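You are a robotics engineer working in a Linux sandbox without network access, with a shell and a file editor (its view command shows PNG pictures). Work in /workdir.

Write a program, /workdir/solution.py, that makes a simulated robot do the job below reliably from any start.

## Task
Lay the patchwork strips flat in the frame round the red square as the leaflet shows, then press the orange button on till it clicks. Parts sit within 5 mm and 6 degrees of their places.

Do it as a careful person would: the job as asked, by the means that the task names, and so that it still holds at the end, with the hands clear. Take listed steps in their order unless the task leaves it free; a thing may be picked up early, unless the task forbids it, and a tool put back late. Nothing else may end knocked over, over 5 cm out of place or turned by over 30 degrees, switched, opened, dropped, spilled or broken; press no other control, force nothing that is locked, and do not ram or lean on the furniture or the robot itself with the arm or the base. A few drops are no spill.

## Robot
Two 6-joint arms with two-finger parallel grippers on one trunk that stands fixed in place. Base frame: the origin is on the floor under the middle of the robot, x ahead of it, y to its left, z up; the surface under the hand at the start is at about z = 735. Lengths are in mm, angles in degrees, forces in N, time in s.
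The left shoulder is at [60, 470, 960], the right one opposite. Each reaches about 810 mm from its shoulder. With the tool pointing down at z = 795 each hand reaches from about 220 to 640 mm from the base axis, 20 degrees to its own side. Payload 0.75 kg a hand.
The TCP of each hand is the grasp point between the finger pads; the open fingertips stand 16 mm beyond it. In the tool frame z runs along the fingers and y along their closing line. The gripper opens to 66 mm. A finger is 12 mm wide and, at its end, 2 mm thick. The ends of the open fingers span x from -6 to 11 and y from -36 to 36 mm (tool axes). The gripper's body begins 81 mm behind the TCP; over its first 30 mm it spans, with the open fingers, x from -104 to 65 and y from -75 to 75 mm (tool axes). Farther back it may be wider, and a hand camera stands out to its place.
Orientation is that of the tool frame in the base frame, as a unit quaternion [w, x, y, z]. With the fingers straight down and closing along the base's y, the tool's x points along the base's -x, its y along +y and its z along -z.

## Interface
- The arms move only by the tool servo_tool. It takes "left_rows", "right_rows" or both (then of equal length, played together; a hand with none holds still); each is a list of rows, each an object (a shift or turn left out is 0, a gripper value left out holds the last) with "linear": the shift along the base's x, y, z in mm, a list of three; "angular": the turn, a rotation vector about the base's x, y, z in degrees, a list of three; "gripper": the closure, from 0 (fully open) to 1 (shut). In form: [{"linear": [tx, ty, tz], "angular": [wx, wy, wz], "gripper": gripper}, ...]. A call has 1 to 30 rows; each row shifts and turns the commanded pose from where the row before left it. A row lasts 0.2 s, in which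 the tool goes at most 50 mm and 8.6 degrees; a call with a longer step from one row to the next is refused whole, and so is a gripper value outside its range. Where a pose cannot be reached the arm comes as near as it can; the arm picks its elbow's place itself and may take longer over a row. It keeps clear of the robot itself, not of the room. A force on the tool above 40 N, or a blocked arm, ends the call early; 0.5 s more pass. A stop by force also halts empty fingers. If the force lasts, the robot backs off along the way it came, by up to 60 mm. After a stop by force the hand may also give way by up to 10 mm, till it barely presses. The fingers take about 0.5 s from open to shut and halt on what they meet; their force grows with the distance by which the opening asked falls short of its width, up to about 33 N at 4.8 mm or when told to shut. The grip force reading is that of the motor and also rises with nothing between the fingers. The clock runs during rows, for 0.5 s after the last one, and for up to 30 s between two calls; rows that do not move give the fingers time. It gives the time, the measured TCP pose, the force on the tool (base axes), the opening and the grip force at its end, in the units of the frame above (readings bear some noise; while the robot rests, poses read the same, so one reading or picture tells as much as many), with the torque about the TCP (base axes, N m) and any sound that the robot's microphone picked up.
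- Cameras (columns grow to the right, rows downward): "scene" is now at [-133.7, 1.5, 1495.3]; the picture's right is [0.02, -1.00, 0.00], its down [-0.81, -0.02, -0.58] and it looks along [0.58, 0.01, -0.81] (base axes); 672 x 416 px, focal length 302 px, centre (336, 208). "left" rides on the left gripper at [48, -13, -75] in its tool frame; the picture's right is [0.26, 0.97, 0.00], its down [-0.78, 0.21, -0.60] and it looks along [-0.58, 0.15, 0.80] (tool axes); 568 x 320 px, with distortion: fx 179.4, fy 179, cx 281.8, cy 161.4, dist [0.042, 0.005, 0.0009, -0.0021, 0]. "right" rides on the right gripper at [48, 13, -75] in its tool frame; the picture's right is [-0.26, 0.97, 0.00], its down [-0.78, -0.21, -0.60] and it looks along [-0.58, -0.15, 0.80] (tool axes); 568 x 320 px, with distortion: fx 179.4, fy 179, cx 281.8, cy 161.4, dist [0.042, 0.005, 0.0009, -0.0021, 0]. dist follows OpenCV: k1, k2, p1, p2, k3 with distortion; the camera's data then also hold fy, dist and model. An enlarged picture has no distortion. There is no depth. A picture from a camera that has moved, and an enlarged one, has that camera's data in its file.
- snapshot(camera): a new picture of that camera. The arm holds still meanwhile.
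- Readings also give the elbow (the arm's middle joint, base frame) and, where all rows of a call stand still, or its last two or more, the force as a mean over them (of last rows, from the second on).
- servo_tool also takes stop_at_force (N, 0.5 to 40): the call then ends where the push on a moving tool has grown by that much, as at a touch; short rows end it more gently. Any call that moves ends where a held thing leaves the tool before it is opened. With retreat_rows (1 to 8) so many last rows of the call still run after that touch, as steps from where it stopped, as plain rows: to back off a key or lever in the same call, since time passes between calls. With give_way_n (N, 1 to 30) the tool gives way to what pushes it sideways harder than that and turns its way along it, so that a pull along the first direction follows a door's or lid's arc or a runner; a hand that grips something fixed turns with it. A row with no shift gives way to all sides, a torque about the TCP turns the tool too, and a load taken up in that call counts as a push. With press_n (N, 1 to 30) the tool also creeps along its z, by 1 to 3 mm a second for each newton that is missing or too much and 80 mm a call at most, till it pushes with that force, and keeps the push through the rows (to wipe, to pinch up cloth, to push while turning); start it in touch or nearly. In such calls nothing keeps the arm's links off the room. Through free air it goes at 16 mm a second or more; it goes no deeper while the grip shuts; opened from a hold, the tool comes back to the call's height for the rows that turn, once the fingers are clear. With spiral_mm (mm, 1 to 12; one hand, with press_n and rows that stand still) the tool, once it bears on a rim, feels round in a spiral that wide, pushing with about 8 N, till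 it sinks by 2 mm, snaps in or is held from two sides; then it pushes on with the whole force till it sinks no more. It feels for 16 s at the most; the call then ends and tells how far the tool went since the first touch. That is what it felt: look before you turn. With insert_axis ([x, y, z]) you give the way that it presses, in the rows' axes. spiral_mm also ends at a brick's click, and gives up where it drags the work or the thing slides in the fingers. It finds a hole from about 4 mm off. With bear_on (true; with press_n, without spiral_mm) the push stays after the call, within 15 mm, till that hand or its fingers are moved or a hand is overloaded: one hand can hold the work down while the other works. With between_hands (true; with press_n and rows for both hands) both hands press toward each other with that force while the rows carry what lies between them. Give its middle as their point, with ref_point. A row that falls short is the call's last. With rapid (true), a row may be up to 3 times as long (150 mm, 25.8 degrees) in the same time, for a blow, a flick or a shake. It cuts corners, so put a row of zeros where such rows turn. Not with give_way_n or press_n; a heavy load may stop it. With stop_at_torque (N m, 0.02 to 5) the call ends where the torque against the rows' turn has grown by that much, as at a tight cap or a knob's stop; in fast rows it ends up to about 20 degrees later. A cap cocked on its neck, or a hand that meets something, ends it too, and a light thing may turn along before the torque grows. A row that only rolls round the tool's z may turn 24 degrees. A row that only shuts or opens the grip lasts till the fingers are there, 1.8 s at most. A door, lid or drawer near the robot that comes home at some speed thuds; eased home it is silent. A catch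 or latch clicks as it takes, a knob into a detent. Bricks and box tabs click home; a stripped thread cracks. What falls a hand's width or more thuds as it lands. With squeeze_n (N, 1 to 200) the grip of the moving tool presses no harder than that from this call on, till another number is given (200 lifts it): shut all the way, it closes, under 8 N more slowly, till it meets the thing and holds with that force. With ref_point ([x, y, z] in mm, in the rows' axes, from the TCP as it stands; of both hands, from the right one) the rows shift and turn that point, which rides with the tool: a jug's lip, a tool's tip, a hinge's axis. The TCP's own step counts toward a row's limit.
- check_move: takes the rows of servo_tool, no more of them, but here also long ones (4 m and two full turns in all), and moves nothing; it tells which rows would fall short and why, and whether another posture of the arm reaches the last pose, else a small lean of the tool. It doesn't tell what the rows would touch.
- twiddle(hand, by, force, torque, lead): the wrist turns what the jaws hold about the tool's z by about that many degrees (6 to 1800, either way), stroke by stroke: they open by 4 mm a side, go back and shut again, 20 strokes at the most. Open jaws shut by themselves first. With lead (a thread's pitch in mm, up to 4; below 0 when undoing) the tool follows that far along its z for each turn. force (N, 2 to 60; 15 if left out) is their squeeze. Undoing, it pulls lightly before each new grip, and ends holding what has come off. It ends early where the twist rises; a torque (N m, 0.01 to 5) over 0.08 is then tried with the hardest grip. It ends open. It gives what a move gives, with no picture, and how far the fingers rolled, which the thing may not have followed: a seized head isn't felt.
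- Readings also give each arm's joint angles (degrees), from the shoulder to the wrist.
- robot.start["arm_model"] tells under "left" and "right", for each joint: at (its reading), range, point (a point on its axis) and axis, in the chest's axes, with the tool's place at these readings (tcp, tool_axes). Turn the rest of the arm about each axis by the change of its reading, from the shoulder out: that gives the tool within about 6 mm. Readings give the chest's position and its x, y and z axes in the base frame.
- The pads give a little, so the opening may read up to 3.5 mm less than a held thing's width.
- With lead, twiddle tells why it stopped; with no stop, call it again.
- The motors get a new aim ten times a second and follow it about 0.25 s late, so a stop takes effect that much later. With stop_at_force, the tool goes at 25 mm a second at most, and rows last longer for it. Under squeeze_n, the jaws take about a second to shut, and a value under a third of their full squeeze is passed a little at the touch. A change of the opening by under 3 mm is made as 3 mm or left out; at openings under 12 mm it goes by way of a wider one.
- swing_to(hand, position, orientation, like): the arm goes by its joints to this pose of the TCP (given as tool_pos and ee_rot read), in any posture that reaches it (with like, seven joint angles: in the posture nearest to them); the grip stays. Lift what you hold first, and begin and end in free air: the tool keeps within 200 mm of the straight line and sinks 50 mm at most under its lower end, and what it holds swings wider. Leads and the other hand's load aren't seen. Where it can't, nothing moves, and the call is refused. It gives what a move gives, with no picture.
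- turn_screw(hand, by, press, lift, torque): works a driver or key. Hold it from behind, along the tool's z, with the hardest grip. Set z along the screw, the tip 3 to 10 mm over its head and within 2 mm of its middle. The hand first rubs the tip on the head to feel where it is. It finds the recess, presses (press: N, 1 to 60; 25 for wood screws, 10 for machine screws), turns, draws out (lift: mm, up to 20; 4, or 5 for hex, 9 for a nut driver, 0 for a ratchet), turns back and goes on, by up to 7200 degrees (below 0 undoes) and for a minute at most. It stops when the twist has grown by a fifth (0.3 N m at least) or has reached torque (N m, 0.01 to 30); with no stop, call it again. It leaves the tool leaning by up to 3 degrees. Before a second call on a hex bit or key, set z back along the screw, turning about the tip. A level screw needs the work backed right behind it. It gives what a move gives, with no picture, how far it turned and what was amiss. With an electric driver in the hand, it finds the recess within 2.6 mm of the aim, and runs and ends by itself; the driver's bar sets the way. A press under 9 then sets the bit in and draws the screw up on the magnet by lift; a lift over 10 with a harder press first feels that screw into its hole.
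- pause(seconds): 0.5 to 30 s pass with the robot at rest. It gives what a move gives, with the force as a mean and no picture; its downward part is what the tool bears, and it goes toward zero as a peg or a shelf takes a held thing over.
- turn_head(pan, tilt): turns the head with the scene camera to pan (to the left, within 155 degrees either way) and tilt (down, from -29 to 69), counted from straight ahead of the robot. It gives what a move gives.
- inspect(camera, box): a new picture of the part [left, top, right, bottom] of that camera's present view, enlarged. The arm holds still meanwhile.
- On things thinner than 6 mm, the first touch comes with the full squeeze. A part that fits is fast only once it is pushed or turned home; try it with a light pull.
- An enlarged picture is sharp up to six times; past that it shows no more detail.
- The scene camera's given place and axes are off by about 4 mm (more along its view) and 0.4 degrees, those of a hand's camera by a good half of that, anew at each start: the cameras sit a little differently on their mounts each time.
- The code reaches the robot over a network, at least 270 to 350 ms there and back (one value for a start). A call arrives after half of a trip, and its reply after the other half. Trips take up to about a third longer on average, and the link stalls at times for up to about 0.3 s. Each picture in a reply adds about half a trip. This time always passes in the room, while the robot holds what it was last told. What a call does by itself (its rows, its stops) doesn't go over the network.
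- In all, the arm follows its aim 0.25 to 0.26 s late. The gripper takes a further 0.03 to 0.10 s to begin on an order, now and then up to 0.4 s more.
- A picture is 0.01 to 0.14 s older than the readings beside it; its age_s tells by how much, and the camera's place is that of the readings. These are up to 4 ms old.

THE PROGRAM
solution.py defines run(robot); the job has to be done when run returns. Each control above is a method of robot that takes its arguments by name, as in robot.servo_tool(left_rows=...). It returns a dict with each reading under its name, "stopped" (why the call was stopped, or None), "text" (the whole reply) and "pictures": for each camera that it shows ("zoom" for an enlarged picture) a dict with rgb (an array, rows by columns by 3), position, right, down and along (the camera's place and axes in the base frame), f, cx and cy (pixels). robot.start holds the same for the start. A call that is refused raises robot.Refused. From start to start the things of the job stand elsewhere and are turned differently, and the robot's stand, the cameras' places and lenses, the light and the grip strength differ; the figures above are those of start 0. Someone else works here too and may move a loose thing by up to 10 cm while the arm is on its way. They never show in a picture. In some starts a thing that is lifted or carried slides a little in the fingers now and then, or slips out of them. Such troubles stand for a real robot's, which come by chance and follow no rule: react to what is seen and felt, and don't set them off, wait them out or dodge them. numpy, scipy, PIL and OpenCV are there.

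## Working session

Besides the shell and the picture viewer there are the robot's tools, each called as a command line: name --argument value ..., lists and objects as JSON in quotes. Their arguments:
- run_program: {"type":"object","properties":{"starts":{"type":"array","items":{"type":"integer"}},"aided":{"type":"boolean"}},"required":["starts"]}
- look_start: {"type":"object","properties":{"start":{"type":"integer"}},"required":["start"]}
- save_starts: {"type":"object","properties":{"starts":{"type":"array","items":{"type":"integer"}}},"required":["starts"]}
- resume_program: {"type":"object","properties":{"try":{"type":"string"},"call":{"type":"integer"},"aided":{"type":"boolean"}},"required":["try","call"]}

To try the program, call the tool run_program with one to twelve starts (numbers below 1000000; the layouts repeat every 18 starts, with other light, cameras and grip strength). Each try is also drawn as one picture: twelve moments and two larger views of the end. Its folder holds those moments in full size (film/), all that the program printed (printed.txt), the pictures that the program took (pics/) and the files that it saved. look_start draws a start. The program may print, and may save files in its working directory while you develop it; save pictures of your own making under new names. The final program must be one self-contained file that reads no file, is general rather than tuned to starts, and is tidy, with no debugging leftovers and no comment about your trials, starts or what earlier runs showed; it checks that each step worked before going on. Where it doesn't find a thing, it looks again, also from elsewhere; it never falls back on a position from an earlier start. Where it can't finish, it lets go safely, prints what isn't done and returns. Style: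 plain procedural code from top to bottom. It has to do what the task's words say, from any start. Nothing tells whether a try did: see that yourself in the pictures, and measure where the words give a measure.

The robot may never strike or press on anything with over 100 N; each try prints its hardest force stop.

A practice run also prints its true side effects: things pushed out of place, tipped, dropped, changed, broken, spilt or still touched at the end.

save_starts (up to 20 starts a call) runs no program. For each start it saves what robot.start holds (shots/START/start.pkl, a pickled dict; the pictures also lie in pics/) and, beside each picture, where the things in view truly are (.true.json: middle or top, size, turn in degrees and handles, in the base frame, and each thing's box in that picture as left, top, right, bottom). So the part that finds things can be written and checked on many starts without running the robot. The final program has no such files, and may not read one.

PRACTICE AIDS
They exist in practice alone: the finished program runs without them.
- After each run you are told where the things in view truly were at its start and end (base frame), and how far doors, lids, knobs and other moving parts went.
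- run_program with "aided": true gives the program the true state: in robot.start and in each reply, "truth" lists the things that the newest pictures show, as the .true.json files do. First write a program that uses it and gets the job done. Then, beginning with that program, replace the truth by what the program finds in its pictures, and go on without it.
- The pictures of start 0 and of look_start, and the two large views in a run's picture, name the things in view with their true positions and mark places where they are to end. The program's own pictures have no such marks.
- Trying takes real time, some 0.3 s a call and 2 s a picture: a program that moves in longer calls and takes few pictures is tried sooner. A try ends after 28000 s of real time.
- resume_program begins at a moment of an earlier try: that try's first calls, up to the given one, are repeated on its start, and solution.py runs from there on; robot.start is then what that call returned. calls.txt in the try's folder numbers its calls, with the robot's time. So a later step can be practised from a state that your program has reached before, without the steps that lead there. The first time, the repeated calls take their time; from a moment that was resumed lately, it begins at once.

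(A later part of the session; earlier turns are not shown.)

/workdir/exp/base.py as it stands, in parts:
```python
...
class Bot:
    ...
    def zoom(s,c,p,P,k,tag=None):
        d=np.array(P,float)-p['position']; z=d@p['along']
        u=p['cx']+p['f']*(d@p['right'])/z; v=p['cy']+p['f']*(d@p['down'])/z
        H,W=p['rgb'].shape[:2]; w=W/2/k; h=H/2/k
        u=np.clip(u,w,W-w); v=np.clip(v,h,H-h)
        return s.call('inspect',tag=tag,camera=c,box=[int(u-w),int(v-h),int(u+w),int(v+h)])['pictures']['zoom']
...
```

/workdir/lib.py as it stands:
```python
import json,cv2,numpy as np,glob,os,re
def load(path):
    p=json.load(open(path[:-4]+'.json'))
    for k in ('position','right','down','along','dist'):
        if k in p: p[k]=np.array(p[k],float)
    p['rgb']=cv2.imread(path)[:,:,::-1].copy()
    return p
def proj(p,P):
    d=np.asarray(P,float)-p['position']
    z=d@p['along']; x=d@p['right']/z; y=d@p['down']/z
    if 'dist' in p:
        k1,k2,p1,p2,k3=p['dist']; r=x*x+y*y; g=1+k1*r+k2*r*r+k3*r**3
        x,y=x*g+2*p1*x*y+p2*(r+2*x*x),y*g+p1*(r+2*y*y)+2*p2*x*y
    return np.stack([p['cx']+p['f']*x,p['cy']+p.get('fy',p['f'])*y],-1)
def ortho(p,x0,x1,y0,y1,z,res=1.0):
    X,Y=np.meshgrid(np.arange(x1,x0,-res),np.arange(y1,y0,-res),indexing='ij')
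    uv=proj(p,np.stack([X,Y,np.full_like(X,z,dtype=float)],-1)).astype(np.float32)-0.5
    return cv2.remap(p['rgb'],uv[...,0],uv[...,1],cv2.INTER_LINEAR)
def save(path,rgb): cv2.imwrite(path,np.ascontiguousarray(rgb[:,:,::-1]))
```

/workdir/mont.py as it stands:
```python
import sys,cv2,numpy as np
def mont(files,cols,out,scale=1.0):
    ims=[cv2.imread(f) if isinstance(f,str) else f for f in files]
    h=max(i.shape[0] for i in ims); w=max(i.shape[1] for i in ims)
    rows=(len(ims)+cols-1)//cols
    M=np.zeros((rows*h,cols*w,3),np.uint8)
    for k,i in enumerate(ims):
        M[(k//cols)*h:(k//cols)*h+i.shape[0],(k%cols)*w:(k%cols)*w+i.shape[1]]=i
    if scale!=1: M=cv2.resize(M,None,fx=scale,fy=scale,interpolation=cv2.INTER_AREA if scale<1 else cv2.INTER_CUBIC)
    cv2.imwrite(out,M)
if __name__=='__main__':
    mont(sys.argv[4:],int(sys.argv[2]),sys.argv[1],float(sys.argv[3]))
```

View /workdir/pics/m.png

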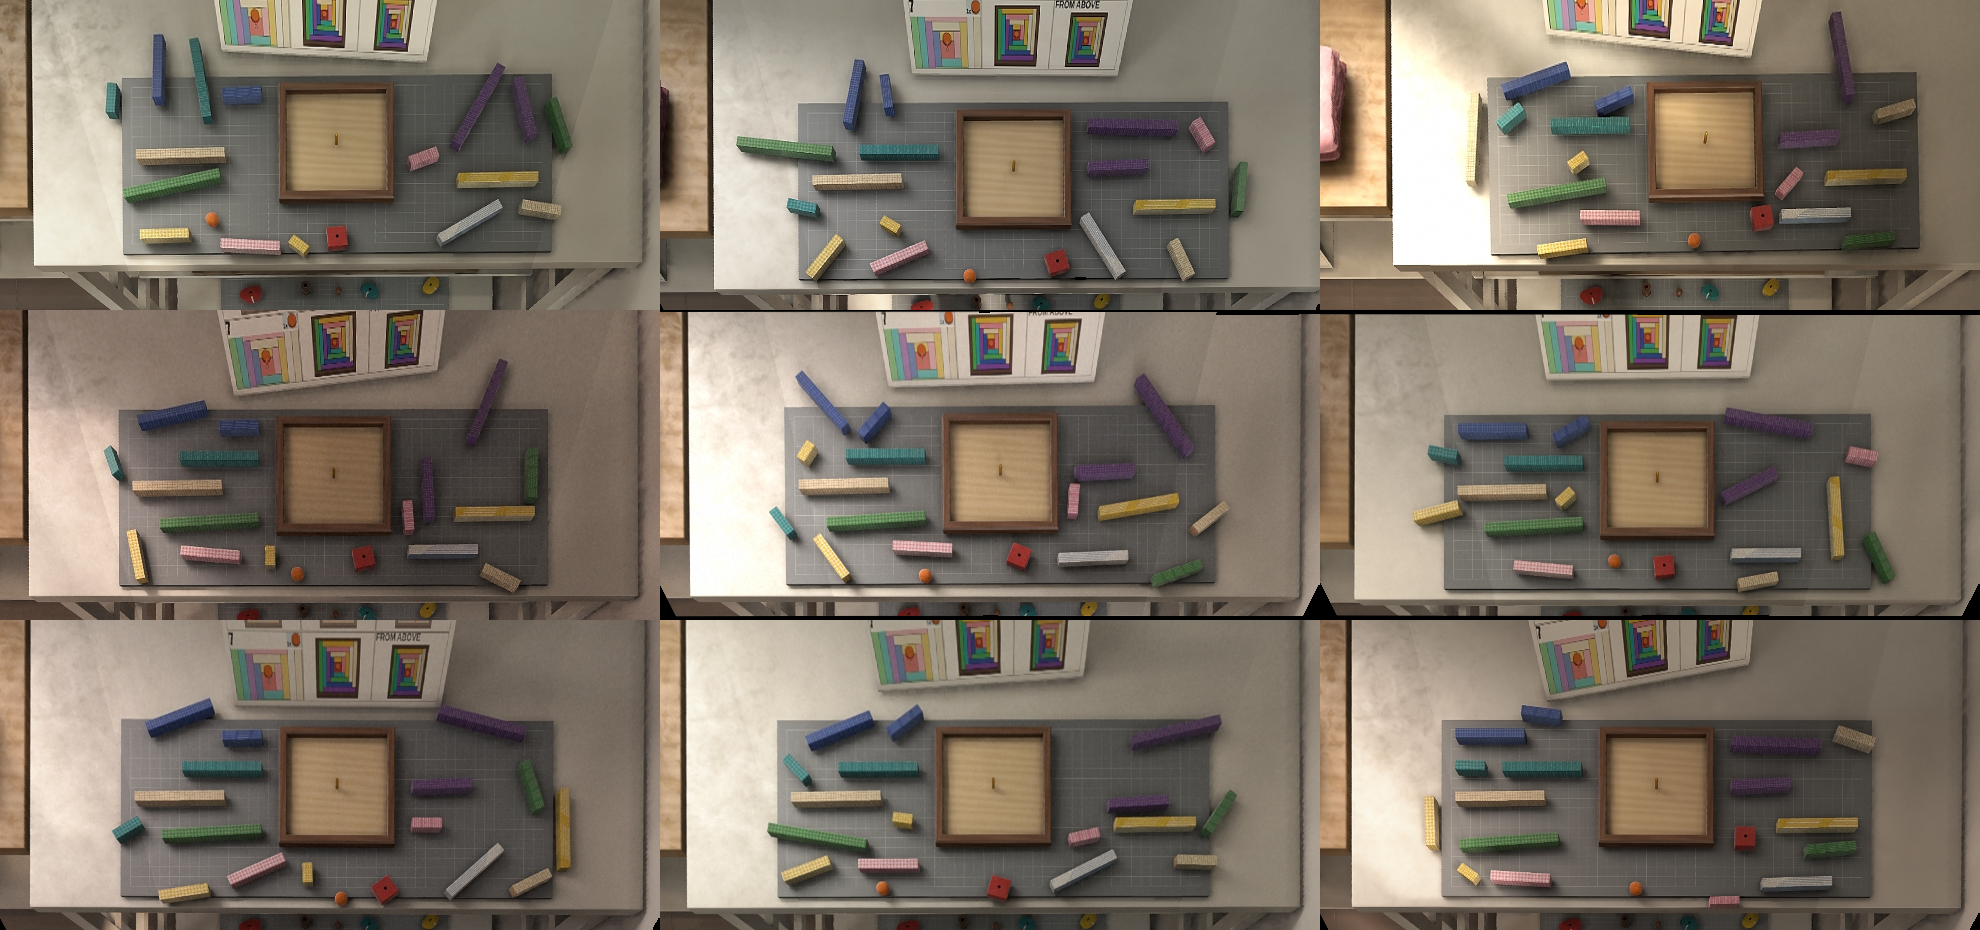

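```bash
cd /workdir; mkdir -p src
cat > src/a_geometry.py <<'E'
import cv2
import numpy as np
from scipy import ndimage
from scipy.spatial import ConvexHull
from scipy.spatial.transform import Rotation

# ---------------------------------------------------------------- the kit

TABLE_Z = 735.0
MAT_Z = 741.0
FLOOR = 6.0            # heights in the frame, from its underside
WALL = 16.0
PIN_TOP = 29.0
OUTER = 116.0          # half widths of the frame
INNER = 100.5
WIDTH = 20.0           # section of a strip
THICK = 16.0

RINGS = [
    [("yellow", 40), ("pink", 60), ("teal", 60), ("blue", 80)],
    [("cream", 80), ("yellow", 100), ("green", 100), ("purple", 120)],
    [("pink", 120), ("white", 140), ("blue", 140), ("teal", 160)],
    [("yellow", 160), ("cream", 180), ("purple", 180), ("green", 200)],
]

# ---------------------------------------------------------------- geometry

X, Y, Z = np.eye(3)


def unit(v):
    return v / (np.linalg.norm(v, axis=-1, keepdims=True) + 1e-12)


def shift(x=0.0, y=0.0, z=0.0):
    T = np.eye(4)
    T[:3, 3] = x, y, z
    return T


def turn(x=0.0, y=0.0, z=0.0):
    """The pose turned by a rotation vector in degrees."""
    T = np.eye(4)
    T[:3, :3] = cv2.Rodrigues(np.radians([x, y, z]))[0]
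    return T


def inverse(T):
    return np.linalg.inv(T)


def apply(T, points):
    return np.asarray(points, float) @ T[:3, :3].T + T[:3, 3]


def moved(T, twist):
    """The pose shifted by twist[:3] and turned about its own origin by twist[3:], in base axes."""
    out = turn(*twist[3:]) @ T
    out[:3, 3] = T[:3, 3] + twist[:3]
    return out


def twist_between(A, B):
    spin = Rotation.from_matrix(B[:3, :3] @ A[:3, :3].T).as_rotvec(degrees=True)
    return np.r_[B[:3, 3] - A[:3, 3], spin]


def yaw_of(T):
    return np.degrees(np.arctan2(T[1, 0], T[0, 0]))


def corners(low, high):
    return np.array([[x, y, z] for x in (low[0], high[0]) for y in (low[1], high[1])
                     for z in (low[2], high[2])], float)


def convex(points, radius=0.0, shortest=7.0, piece=14.0):
    """A convex solid rounded by radius: its faces, and its edges cut into short pieces."""
    points = np.asarray(points, float)
    hull = ConvexHull(points)
    edges = []
    for i, neighbours in enumerate(hull.neighbors):
        for k, j in enumerate(neighbours):
            first, second = hull.equations[i, :3], hull.equations[j, :3]
            a, b = points[np.delete(hull.simplices[i], k)]
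            length = np.linalg.norm(b - a)
            if j > i and first @ second < 0.9999 and length >= shortest:
                count = int(np.ceil(length / piece))
                step = (b - a) / count
                edges += [[a + step * (m + 0.5), step / 2, first, second] for m in range(count)]
    planes = np.unique(hull.equations.round(6), axis=0) - [0, 0, 0, radius]
    return {"points": points, "planes": planes, "radius": radius,
            "edges": np.array(edges).reshape(-1, 4, 3)}


def block(size, radius=0.0, centre=(0, 0, 0), **cut):
    half = np.array(size) / 2 - radius
    return convex(corners(-half, half) + centre, radius, **cut)


def frame_solids():
    profile = [(OUTER, 0), (OUTER, WALL - 3), (OUTER - 3, WALL), (INNER + 1.5, WALL),
               (INNER, WALL - 1.5), (INNER, FLOOR)]
    wall = [[r, side * r, z] for r, z in profile for side in (-1, 1)]
    solids = [convex(apply(turn(z=90 * k), wall), shortest=50) for k in range(4)]
    return solids + [block([6, 6, PIN_TOP - FLOOR + 2], 2.95, [0, 0, (PIN_TOP + FLOOR - 2) / 2])]


def button_solids():
    angles = np.radians(np.arange(0, 360, 22.5))
    rings = [(10.0, -4.0), (10.0, 1.0), (5.0, 4.0)]
    return [convex([[r * np.cos(a), r * np.sin(a), z] for r, z in rings for a in angles], 3.0, shortest=1.5)]


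def hidden(eye, points, bodies, slack=1.0):
    """Which points lie behind some body, seen from eye."""
    out = np.zeros(len(points), bool)
    reach = 1 - slack / np.linalg.norm(points - eye, axis=1)
    for body in bodies:
        local = inverse(body["pose"])
        start, rays = apply(local, eye), (points - eye) @ local[:3, :3].T
        for solid in body["solids"]:
            normals = solid["planes"][:, :3]
            rate = rays @ normals.T
            cross = -(normals @ start + solid["planes"][:, 3]) / np.where(abs(rate) < 1e-9, 1e-9, rate)
            enter = np.where(rate < 0, cross, 0).max(1)
            leave = np.where(rate >= 0, cross, 9).min(1)
            out |= (enter < leave) & (enter < reach)
    return out

E
cat > src/b_fit.py <<'E'

# ---------------------------------------------------------------- pictures

def as_view(picture):
    pose = np.eye(4)
    pose[:3] = np.array([picture[key] for key in ("right", "down", "along", "position")], float).T
    pose[:3, :3] = Rotation.from_matrix(pose[:3, :3]).as_matrix()
    return {"rgb": np.asarray(picture["rgb"], np.float32), "pose": pose, "grey": np.zeros(2),
            "f": np.array([picture["f"], picture.get("fy", picture["f"])]),
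            "centre": np.array([picture["cx"], picture["cy"]]) - 0.5,
            "dist": np.array(picture.get("dist", np.zeros(5)), float), "covers": []}


def project(view, points):
    """Pixels of points; far outside the picture for those behind the camera."""
    local = apply(inverse(view["pose"]), points)
    depth = np.maximum(local[..., 2], 0.2 * np.linalg.norm(local, axis=-1))
    x, y = local[..., 0] / depth, local[..., 1] / depth
    k1, k2, p1, p2, k3 = view["dist"]
    r = x * x + y * y
    gain = 1 + r * (k1 + r * (k2 + r * k3))
    bent = np.stack([x * gain + 2 * p1 * x * y + p2 * (r + 2 * x * x),
                     y * gain + p1 * (r + 2 * y * y) + 2 * p2 * x * y], -1)
    return np.where(local[..., 2:] > 0, bent * view["f"] + view["centre"], -9999)


def colours_at(view, points):
    """Colours at an array of points; NaN outside the picture."""
    pixels = project(view, points).astype(np.float32).reshape(len(points), -1, 2)
    colours = cv2.remap(view["rgb"], pixels, None, cv2.INTER_LINEAR, borderValue=(np.nan,) * 3)
    return colours.reshape(np.shape(points))


def tint(rgb):
    """Log ratios of red and blue to green, and log brightness."""
    log = np.log(rgb + 6.0)
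    return np.stack([log[..., 0] - log[..., 1], log[..., 2] - log[..., 1], log.mean(-1)], -1)


def outline(eye, body):
    """Pieces of the body's edges that face the eye: middle, half length, normal, and whether on the outline."""
    start = apply(inverse(body["pose"]), eye)
    found = []
    for solid in body["solids"]:
        middle, half, first, second = solid["edges"].transpose(1, 0, 2)
        sight = unit(start - middle)
        facing = np.sort([(first * sight).sum(1), (second * sight).sum(1)], axis=0)
        rim = (facing[0] < 0) & (facing[1] >= 0)
        crease = (facing[0] > 0.25) & body.get("creases", False)
        outward = unit(first + second)
        normal = unit(np.cross(half, sight))
        normal *= np.sign((normal * outward).sum(1, keepdims=True) + 1e-9)
        middle = middle + solid["radius"] * np.where(rim[:, None], normal, outward)
        found.append(np.c_[middle, half, normal, rim][rim | crease])
    found = np.concatenate(found)
    axes = body["pose"][:3, :3]
    return apply(body["pose"], found[:, :3]), found[:, 3:6] @ axes.T, found[:, 6:9] @ axes.T, found[:, 9] > 0


def lever(points, normals, origin):
    """How far each point goes along its normal per unit of a twist about origin."""
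    return np.c_[normals, np.radians(np.cross(points - origin, normals))]


def scan_edges(view, body, bodies, origin, spread):
    """For each visible piece of the body's edges, how edge-like the picture is at each offset across it."""
    eye = view["pose"][:3, 3]
    middle, half, normal, rim = outline(eye, body)
    others = [b for b in bodies if b["name"] != body["name"]] + view["covers"]
    probes = np.concatenate([middle + 0.7 * half, middle - 0.7 * half])
    seen = ~(hidden(eye, probes, others, 2.5) | hidden(eye, probes, [body], 12.0))
    seen &= np.isfinite(colours_at(view, probes)[:, 0])
    seen = seen.reshape(2, -1).all(0)
    sight = unit(middle - eye)
    pixel = np.linalg.norm(middle - eye, axis=1) * (sight @ view["pose"][:3, 2]) / view["f"][0]
    seen &= (pixel > 0) & (pixel < 2.6) & (np.linalg.norm(np.cross(half, sight), axis=1) > 0.6 * pixel)
    if not seen.any():
        return None
    middle, half, normal, rim, pixel = (a[seen] for a in (middle, half, normal, rim, pixel))
    rows = lever(middle, normal, origin)
    step = np.maximum(np.maximum(0.5 * pixel, 0.15), (3 * np.linalg.norm(rows @ spread, axis=1) + 3) / SCAN)
    across = np.arange(-SCAN, SCAN + 1)[None, :, None, None] * (step[:, None] * normal)[:, None, None]
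    along = np.linspace(-0.9, 0.9, 10)[None, None, :, None] * half[:, None, None]
    profile = colours_at(view, middle[:, None, None] + across + along).mean(2)

    blind = np.isnan(profile[..., 0])
    profile = np.nan_to_num(profile)
    width = np.clip(np.maximum(1.6, 2.5 * pixel) / step, 1, 10).round().astype(int)[:, None]
    index, each = np.arange(2 * SCAN + 1), np.arange(len(profile))[:, None]
    total = np.cumsum(np.dstack([profile, blind]), 1) - np.dstack([profile, blind]) / 2
    inside = (total - total[each, np.maximum(index - width, 0)]) / width[..., None]
    outside = (total[each, np.minimum(index + width, 2 * SCAN)] - total) / width[..., None]
    inner, outer = tint(inside[..., :3]), tint(outside[..., :3])
    change = (inner - outer) * np.where(rim[:, None, None], [1, 1, 0.3], [0.3, 0.3, 0.5])
    own = np.array(TINTS[body["colour"]])
    tolerance = 0.12 + 0.35 * np.linalg.norm(own)
    like = [np.exp(-0.5 * (np.linalg.norm(t[..., :2] - view["grey"] - own, axis=-1) / tolerance) ** 2)
            for t in (inner, outer)]
    belongs = np.where(rim[:, None], like[0], np.minimum(*like))
    strength = np.linalg.norm(change, axis=-1) * (0.1 + 0.9 * belongs)
    strength[(inside[..., 3] + outside[..., 3] > 0) | (index < width) | (index > 2 * SCAN - width)] = 0
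    slope = (np.gradient(profile, axis=1) * unit(outside[..., :3] - inside[..., :3])).sum(-1)
    return {"rows": rows, "step": step, "pixel": pixel, "middle": middle, "half": half, "rim": rim,
            "score": strength / (strength + 0.15), "slope": ndimage.gaussian_filter1d(slope, 1.0, axis=1)}


SCAN = 32


def best_twist(scans, spread, search):
    """The twist, within the spread, that lays the model's edges on those of the pictures."""
    rows, step, pixel, score, slope = (np.concatenate([s[key] for s in scans])
                                       for key in ("rows", "step", "pixel", "score", "slope"))
    effect = rows @ spread
    each, index = np.arange(len(rows)), np.arange(-SCAN, SCAN + 1)
    noise = 0.3 + 0.4 * pixel
    guess = np.zeros(spread.shape[1])
    if search:
        random = np.random.default_rng(0)
        tries = random.normal(size=(3000, len(guess)))
        tries[:1000] *= 0.4
        for blur, scatter in ((3.0, 0.3), (2.0, 0.15), (1.2, 0.07), (0.8, 0.03), (0.6, 0.0)):
            smooth = ndimage.gaussian_filter1d(score ** 2, blur, axis=1)
            at = np.clip(np.rint(tries @ effect.T / step).astype(int) + SCAN, 0, 2 * SCAN)
            merit = smooth[each, at].mean(1) * np.exp(-0.008 * (tries ** 2).sum(1))
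            best = tries[np.argsort(-merit)[:40]]
            tries = np.r_[best, np.repeat(best, 25, 0) + scatter * random.normal(size=(1000, len(guess)))]
        guess = best[0]
    for window in (3.0, 2.0, 1.5):
        gap = (index * step[:, None] - (effect @ guess)[:, None]) / noise[:, None]
        peak = np.argmax(score * np.exp(-0.5 * (gap / (2.5 * window)) ** 2), 1)
        near = np.exp(-0.5 * ((index + SCAN - peak[:, None]) / 2.5) ** 2) * np.maximum(slope, 1e-3) ** 2
        offset = step * (near @ index) / near.sum(1)
        for _ in range(4):
            trust = 1 / (1 + ((offset - effect @ guess) / (window * noise)) ** 2) ** 2
            trust *= np.clip(score[each, peak] / 0.4, 0, 1) ** 2
            weighted = effect.T * trust / noise ** 2 / 3
            certainty = weighted @ effect + np.eye(len(guess))
            guess = np.linalg.solve(certainty, weighted @ offset)
    left = spread @ np.linalg.cholesky(np.linalg.inv(certainty))
    return {"twist": spread @ guess, "spread": left, "support": trust.mean(), "count": trust.sum(),
            "offset": offset, "trust": trust, "rest": offset - effect @ guess, "scans": scans}


def fit_body(views, body, bodies, spread):
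    """Where the body truly lies, near its supposed pose."""
    body, fit = dict(body), {"support": 0.0, "count": 0.0, "spread": spread}
    for scale in (1.0, 0.4):
        scans = [scan_edges(v, body, bodies, body["pose"][:3, 3], spread * scale) for v in views]
        if any(scans):
            fit = best_twist([s for s in scans if s], spread * scale, scale == 1.0)
            body["pose"] = moved(body["pose"], fit["twist"])
    return dict(fit, pose=body["pose"])


def fit_camera(view, marks, bodies, spread):
    """Where the camera truly is, by the edges of bodies whose places are known."""
    view, fit = dict(view), {"support": 0.0, "count": 0.0, "spread": spread}
    for scale in (1.0, 0.4):
        scans = [scan_edges(view, b, bodies, view["pose"][:3, 3], spread * scale) for b in marks]
        if any(scans):
            fit = best_twist([s for s in scans if s], spread * scale, scale == 1.0)
            change = moved(view["pose"], -fit["twist"]) @ inverse(view["pose"])
            view["pose"] = change @ view["pose"]
            view["covers"] = [dict(c, pose=change @ c["pose"]) for c in view["covers"]]
    return dict(fit, view=view)

E
cat > dev.py <<'E'
import glob,pickle,re,json,time,sys
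import lib
from lib import load,save
from mont import mont
for _f in sorted(glob.glob('/workdir/src/[a-y]_*.py')): exec(compile(open(_f).read(),_f,'exec'))
np.set_printoptions(precision=2,suppress=True,linewidth=200)
def truth_bodies(things):
    B=[]
    for t in things:
        c=t['name'].split()[0]; s=t['size']
        if c=='patchwork': B.append(dict(name='frame',colour='brown',solids=frame_solids(),pose=shift(*t['centre'][:2],MAT_Z)@turn(z=t['yaw']+90),tilt=0))
        elif c=='orange': pass
        else: B.append(dict(name=f'{c} {int(s[0])}',colour=c,size=np.array(s),creases=True,solids=[block(s,1.5)],pose=shift(*t['centre'])@turn(z=t['yaw']),tilt=t['tilt']))
    return B
def shot_truth(s):
    T={}
    for c in ['scene','left','right']:
        for t in json.load(open(f'/workdir/shots/{s%18}/pics/000_{c}.true.json'))['things']: T[(t['name'],tuple(t['size']))]=t
    return list(T.values())
def draw(view,bodies,k=2,occl=True,gamma=.7):
    im=cv2.resize((255*(view['rgb']/255)**gamma).astype(np.uint8),None,fx=k,fy=k,interpolation=cv2.INTER_CUBIC)
    eye=view['pose'][:3,3]
    for b in bodies:
        m,h,n,rim=outline(eye,b)
        ok=~hidden(eye,m,[o for o in bodies if o is not b]+(view['covers'] if not any(b is c for c in view['covers']) else []),2.5) if occl else np.ones(len(m),bool)
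        A=(project(view,m-h*.6)+.5)*k-.5; B=(project(view,m+h*.6)+.5)*k-.5
        for a,c,r in zip(A[ok],B[ok],rim[ok]):
            if abs(a).max()<4000 and abs(c).max()<4000: cv2.line(im,tuple((a*16).astype(int)),tuple((c*16).astype(int)),(0,255,255) if r else (255,0,255),1,cv2.LINE_AA,4)
    return im[:,:,::-1]
E
cat > t1.py <<'E'
from dev import *
import dev,collections
dev.TINTS=dict(red=(1.1,-.05),orange=(.7,-.9),yellow=(.15,-.7),pink=(.3,.05),teal=(-.6,-.05),blue=(-.3,.55),cream=(.1,-.2),green=(-.35,-.45),purple=(.35,.55),white=(0,0),brown=(.4,-.25),grey=(0,0))
st=collections.defaultdict(list); dims=collections.defaultdict(list); W={}
for s in range(18):
    fs=sorted(glob.glob(f'runs/00{4 if s<9 else 7}_start{s}/pics/*zoom.png')); fs=fs[1:] if s<9 else fs
    V=[as_view(load(f)) for f in fs]; B=truth_bodies(shot_truth(s)); F=B[0]
    g=np.nanmedian(tint(colours_at(V[1],apply(F['pose'],[[x,y,0] for x in range(-120,120,10) for y in (-135,135)]))),0)
    for v in V: v['grey']=g[:2]
    t0=time.time()
    f=fit_body([V[1]],F,B,np.diag([7,7,.01,.01,.01,1]))
    d=f['pose'][:3,3]-F['pose'][:3,3]; F['pose']=f['pose']; out=[]
    for b in B[1:]: b['true']=b['pose']; b['pose']=shift(*d)@b['pose']
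    for b in B[1:]:
        f=fit_body(V[:3],b,B,np.diag([3,3,.01,.01,.01,1] if not b['tilt'] else [3,3,1,8,8,1])); b['pose']=f['pose']; out.append(f['support'])
        if b['tilt']: continue
        for v in V[:3]:
            c=colours_at(v,apply(b['pose'],[[x*b['size'][0],y,8] for x in np.linspace(-.4,.4,30) for y in range(-6,7,2)]))
            if np.isfinite(c).all(): st[b['name']].append(tint(c.mean(0))-g)
        m=np.concatenate([x['middle'] for x in f['scans']]); rim=np.concatenate([x['rim'] for x in f['scans']]); h=np.concatenate([x['half'] for x in f['scans']])
        l=apply(inverse(b['pose']),m); ax=abs(h@b['pose'][:3,:3]).argmax(1)
        for i in np.where(rim&(f['trust']>.3))[0]: dims[(ax[i],int(np.round(l[i,2]/8)))].append(f['rest'][i])
    st['frame'].append(tint(colours_at(V[1],apply(F['pose'],[[x,y,16] for x in (-107,107) for y in range(-100,100,10)])).mean(0))-g)
    st['floor'].append(tint(colours_at(V[1],apply(F['pose'],[[x,y,6] for x in (-57,57) for y in range(-80,80,10)])).mean(0))-g)
    for k,y in ((0,480),(2,-480)): st['table%d'%k].append(np.nanmedian(tint(colours_at(V[k],apply(F['pose'],[[x,y,-6] for x in range(-150,200,10)]))),0)-g)
    print(s,g,d,np.min(out).round(2),np.mean(out).round(2),round(time.time()-t0,1))
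    W[s]=B
    if s==11: mont([draw(v,B,1.5) for v in V],2,'pics/m.png')
for k,v in sorted(st.items()): print(k,np.mean(v,0),np.std(v,0))
for k,v in sorted(dims.items()): print(k,len(v),np.median(v).round(2),np.std(v).round(2))
pickle.dump(W,open('W.pkl','wb'))
E
python3 t1.py
```

```text
0 [ 0.05 -0.07  4.39] [-3.39  0.44 -0.  ] 0.59 0.78 0.4
1 [-0.02 -0.01  4.13] [ 0.5  -0.26 -0.  ] 0.62 0.78 0.4
2 [ 0.03 -0.03  4.07] [-3.68 -9.22 -0.  ] 0.59 0.77 0.4
3 [ 0.05 -0.06  4.08] [ 3.14 -4.92 -0.  ] 0.55 0.75 0.4
4 [-0.01 -0.06  4.29] [-6.47  2.05 -0.  ] 0.51 0.67 0.4
5 [ 0.03 -0.08  4.11] [1.   2.08 0.  ] 0.41 0.78 0.4
6 [ 0.09 -0.11  4.6 ] [8.06 0.61 0.  ] 0.44 0.72 0.4
7 [ 0.11 -0.1   4.6 ] [-0.17  5.26 -0.  ] 0.53 0.73 0.5
8 [ 0.1  -0.07  4.34] [7.49 0.69 0.  ] 0.68 0.81 0.5
9 [ 0.01 -0.07  4.32] [ 2.51 -1.73 -0.  ] 0.6 0.77 0.7
10 [ 0.01 -0.03  4.41] [ 1.98  2.96 -0.  ] 0.57 0.82 0.7
11 [ 0.05 -0.1   4.42] [ 0.36 10.28 -0.  ] 0.54 0.76 0.5
12 [ 0.09 -0.05  4.14] [ 5.65  3.94 -0.  ] 0.58 0.74 0.5
13 [ 0.04 -0.03  4.46] [5.6  1.89 0.  ] 0.63 0.79 0.4
14 [ 0.03 -0.07  4.34] [-2.74 -4.67 -0.  ] 0.54 0.74 0.4
15 [ 0.06 -0.04  4.13] [ 3.08 -3.11  0.  ] 0.56 0.83 0.4
16 [ 0.02 -0.05  4.41] [4.06 4.72 0.  ] 0.58 0.81 0.5
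17 [ 0.06 -0.06  4.16] [ 3.62 -1.05  0.  ] 0.59 0.78 0.5
blue 140 [-0.14  0.37  0.27] [0.01 0.01 0.2 ]
blue 80 [-0.16  0.4   0.19] [0.01 0.01 0.14]
cream 180 [ 0.09 -0.16  0.81] [0.03 0.02 0.16]
cream 80 [ 0.1  -0.19  0.44] [0.01 0.01 0.18]
floor [ 0.15 -0.24  0.58] [0.01 0.   0.14]
frame [ 0.3  -0.23 -0.1 ] [0.01 0.01 0.12]
green 100 [-0.33 -0.37 -0.09] [0.02 0.02 0.22]
pink 120 [0.21 0.04 0.8 ] [0.01 0.01 0.17]
pink 60 [0.32 0.07 0.53] [0.02 0.01 0.13]
purple 120 [0.27 0.38 0.03] [0.01 0.01 0.1 ]
red 40 [ 0.94 -0.06 -0.19] [0.02 0.01 0.16]
table0 [ 0.02 -0.04  1.  ] [0.01 0.02 0.24]
table2 [ 0.05 -0.07  0.46] [0.01 0.01 0.19]
teal 160 [-0.51  0.02  0.21] [0.02 0.01 0.15]
teal 60 [-0.46  0.02  0.4 ] [0.03 0.01 0.21]
white 140 [0.   0.   0.63] [0.01 0.01 0.13]
yellow 100 [ 0.1  -0.39  0.79] [0.02 0.02 0.23]
yellow 160 [ 0.16 -0.59  0.4 ] [0.01 0.04 0.15]
yellow 40 [ 0.14 -0.53  0.6 ] [0.01 0.03 0.17]
(np.int64(0), -1) 3237 -0.09 0.24
(np.int64(0), 1) 3462 -0.17 0.25
(np.int64(1), -1) 684 -0.21 0.35
(np.int64(1), 1) 774 -0.23 0.3
(np.int64(2), 0) 684 -0.36 0.32
```

View /workdir/pics/m.png

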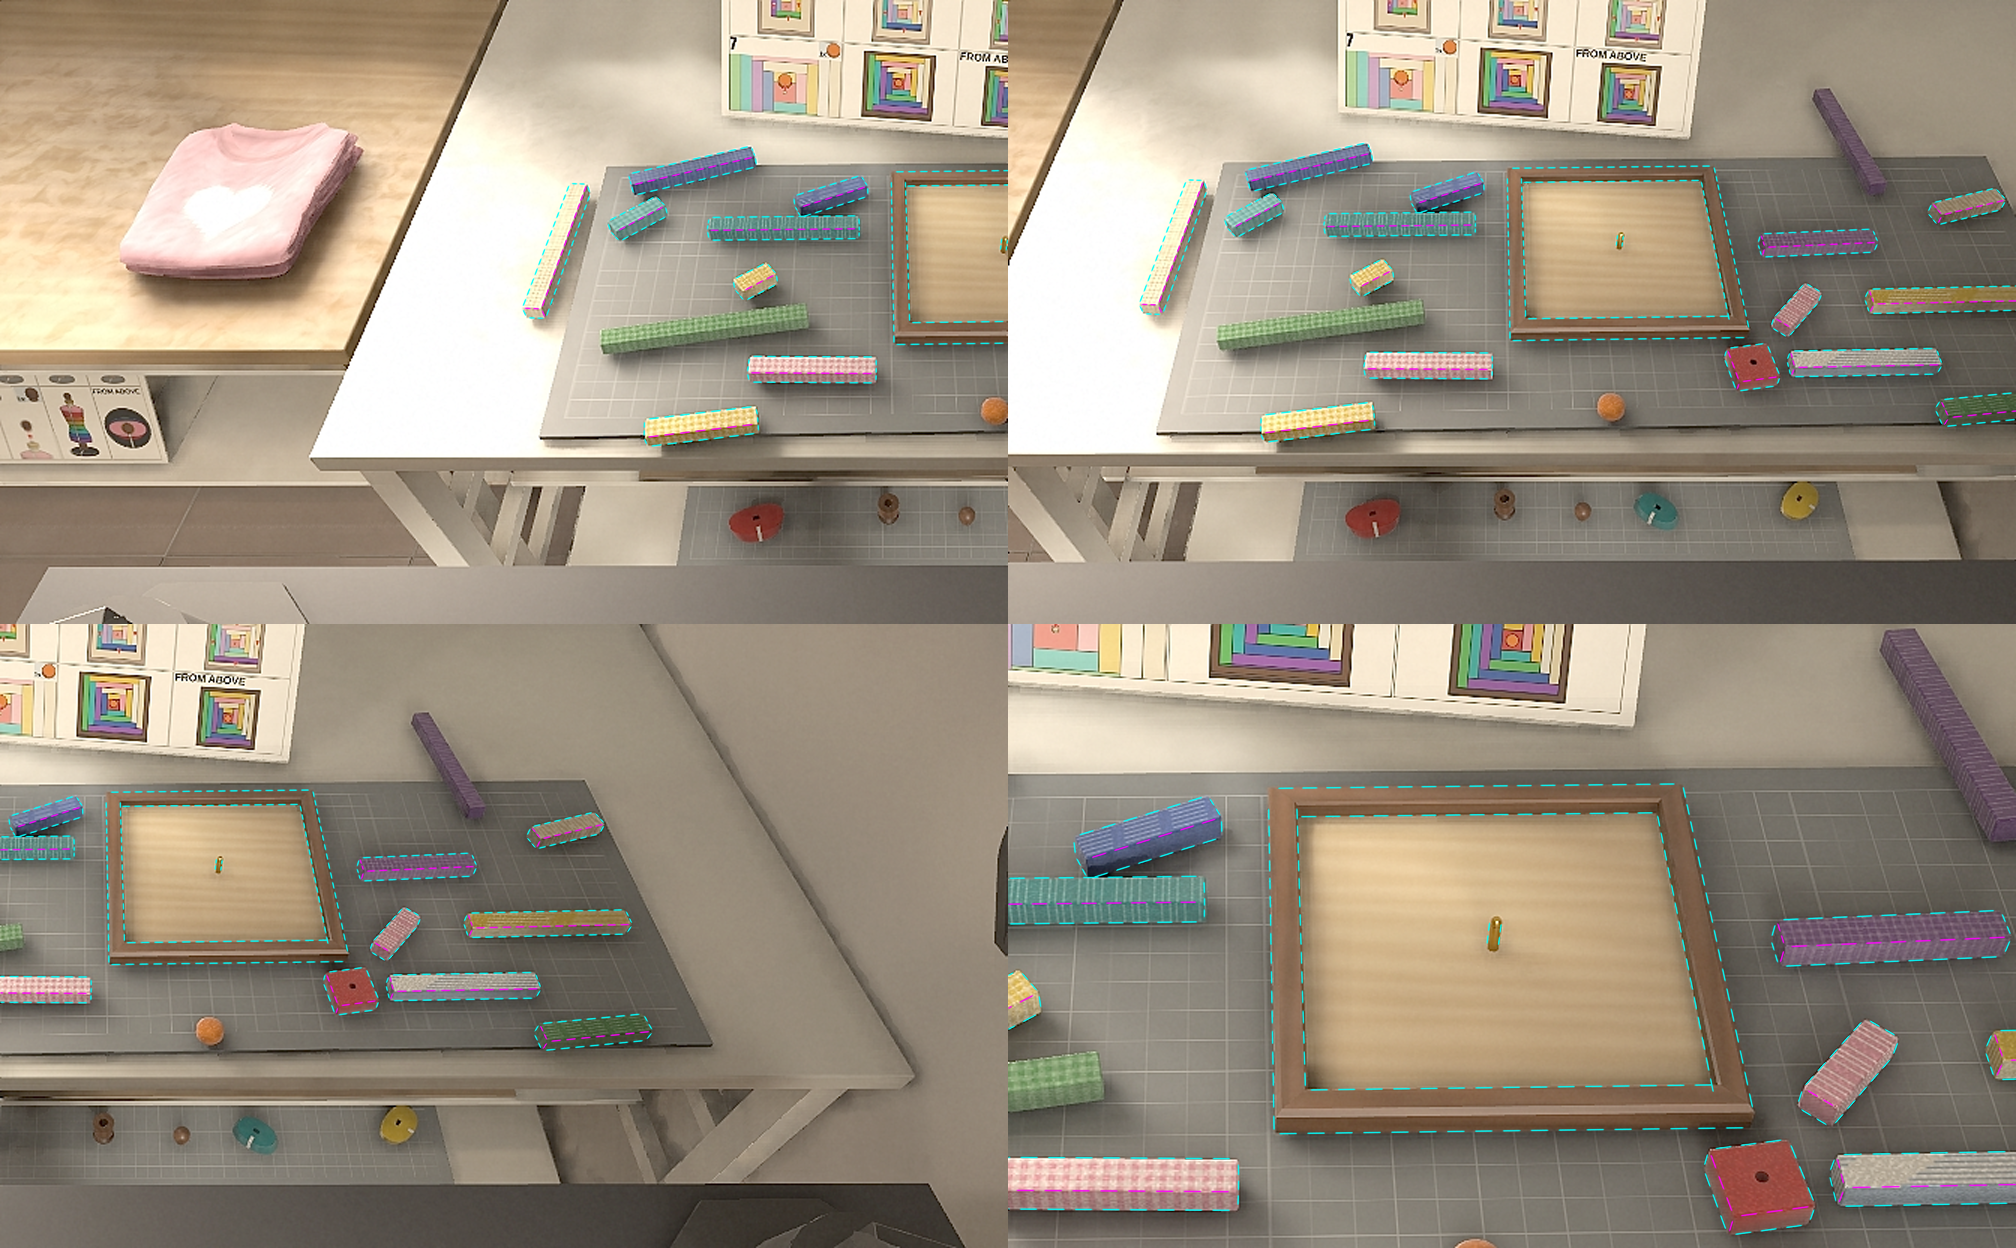

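```bash
cd /workdir; python3 - <<'E'
s=open('src/a_geometry.py').read()
s=s.replace('''# ---------------------------------------------------------------- geometry
''','''# Log ratios of red and of blue to green, against the grey of the mat.
TINTS = {"red": (0.94, -0.06), "orange": (0.65, -0.7), "yellow": (0.14, -0.52), "pink": (0.27, 0.05),
         "teal": (-0.49, 0.02), "blue": (-0.15, 0.39), "cream": (0.1, -0.18), "green": (-0.3, -0.37),
         "purple": (0.28, 0.39), "white": (0.0, 0.0), "brown": (0.3, -0.23), "grey": (0.0, 0.0)}

# ---------------------------------------------------------------- geometry
''')
open('src/a_geometry.py','w').write(s)
E
cat > t2.py <<'E'
from dev import *
import collections
W=pickle.load(open('W.pkl','rb'))
dims=collections.defaultdict(list)
for s in range(9,18):
    fs=sorted(glob.glob(f'runs/007_start{s}/pics/*zoom.png'))
    V=[as_view(load(f)) for f in fs]; B=W[s]; F=B[0]
    g=np.nanmedian(tint(colours_at(V[1],apply(F['pose'],[[x,y,0] for x in range(-120,120,10) for y in (-135,135)]))),0)
    for v in V: v['grey']=g[:2]
    M=dict(name='mat',colour='grey',solids=[block([350,860,6],0,[0,0,-3],piece=30)],pose=F['pose']@shift(-45))
    for b,vs,sp in ((F,V[3:],[1,1,.01,.01,.01,.3]),(M,V[:3],[5,5,.01,.01,.01,.5])):
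        f=fit_body(vs,b,B,np.diag(sp)); b['pose']=f['pose']
        m=np.concatenate([x['middle'] for x in f['scans']]); h=np.concatenate([x['half'] for x in f['scans']])
        l=apply(inverse(b['pose']),m); ax=abs(h@b['pose'][:3,:3]).argmax(1)
        for i in np.where((f['trust']>.02)&(ax<2))[0]: dims[(b['name'],'yx'[ax[i]],int(np.round(l[i,1-ax[i]]/5)*5),int(np.round(l[i,2])))].append(f['rest'][i])
    print(s,(inverse(F['pose'])@M['pose'])[:2,3],yaw_of(inverse(F['pose'])@M['pose']),f['support'])
for k,v in sorted(dims.items()): print(k,len(v),np.median(v).round(2),np.std(v).round(2))
def gripper(T,opening):
    S=[]
    for s in (-1,1):
        o=opening/2
        P=[[x,s*(o+y),16] for x in (-6,6) for y in (0,2)]+[[x,s*(o+y),-40] for x in (-22,38) for y in (0,20)]+[[x,s*(o+y),-81] for x in (-15,15) for y in (0,20)]
        S.append(convex(P))
    S+= [convex(corners([-22,-75,-112],[22,75,-81])),convex(corners([-104,-24,-135],[-45,24,-78])),convex(corners([-28,-25,-225],[28,25,-112]))]
    return dict(name='g',solids=S,pose=T,creases=True)
import kin
ims=[]
for run,ns in (('005_start2',[0,1,6,7,8,9,10,11]),('006_start2',[7])):
    L=[e for e in pickle.load(open(f'runs/{run}/log.pkl','rb')) if e['name'] in('snapshot','inspect')][1:]
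    fs=sorted(glob.glob(f'runs/{run}/pics/*.png'))[4:]
    for n in ns:
        p,R=kin.pose(L[n]['last'],'right'); T=shift(*p); T[:3,:3]=R
        ims.append(draw(as_view(load(fs[n])),[gripper(T,L[n]['last']['right_opening'])],1,gamma=.5))
mont(ims,3,'pics/m.png')
E
python3 t2.py
```

```text
9 [-39.52   7.33] 0.23813268220092726 0.4085556465410255
10 [-38.   -10.23] -0.014412133137164449 0.382717965740767
11 [-37.81  10.25] -0.12653926672999372 0.42151768114338056
12 [-38.04   8.63] -0.07666203912352622 0.44557470261575444
13 [-38.78   9.58] -0.06334709086191957 0.4182671519558425
14 [-36.77  -7.03] -0.0824010690033442 0.42793629092220836
15 [-38.99 -12.17] -0.04090747456777135 0.3712281015683539
16 [-38.82  10.97] -0.042032403729695265 0.46880043739684585
17 [-38.98   8.77] -0.16331073552605166 0.34529537047983117
('frame', 'x', -115, 0) 153 0.03 0.26
('frame', 'x', -100, 14) 52 -0.02 0.18
('frame', 'x', -100, 15) 83 -0.33 0.15
('frame', 'x', 100, 6) 135 -0.05 0.59
('frame', 'x', 115, 16) 153 0.32 0.6
('frame', 'y', -115, 13) 153 0.04 0.42
('frame', 'y', -100, 6) 124 -1.09 0.68
('frame', 'y', 100, 6) 111 -0.91 0.55
('frame', 'y', 100, 14) 15 0.44 0.38
('frame', 'y', 115, 0) 17 -0.23 0.23
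('frame', 'y', 115, 13) 136 0.04 0.31
('mat', 'x', -180, -6) 1 -0.01 0.0
('mat', 'x', -175, -6) 425 0.04 0.51
('mat', 'x', 175, 0) 100 1.58 1.78
('mat', 'y', -430, 0) 48 0.07 0.89
('mat', 'y', 430, 0) 118 0.02 0.45
```

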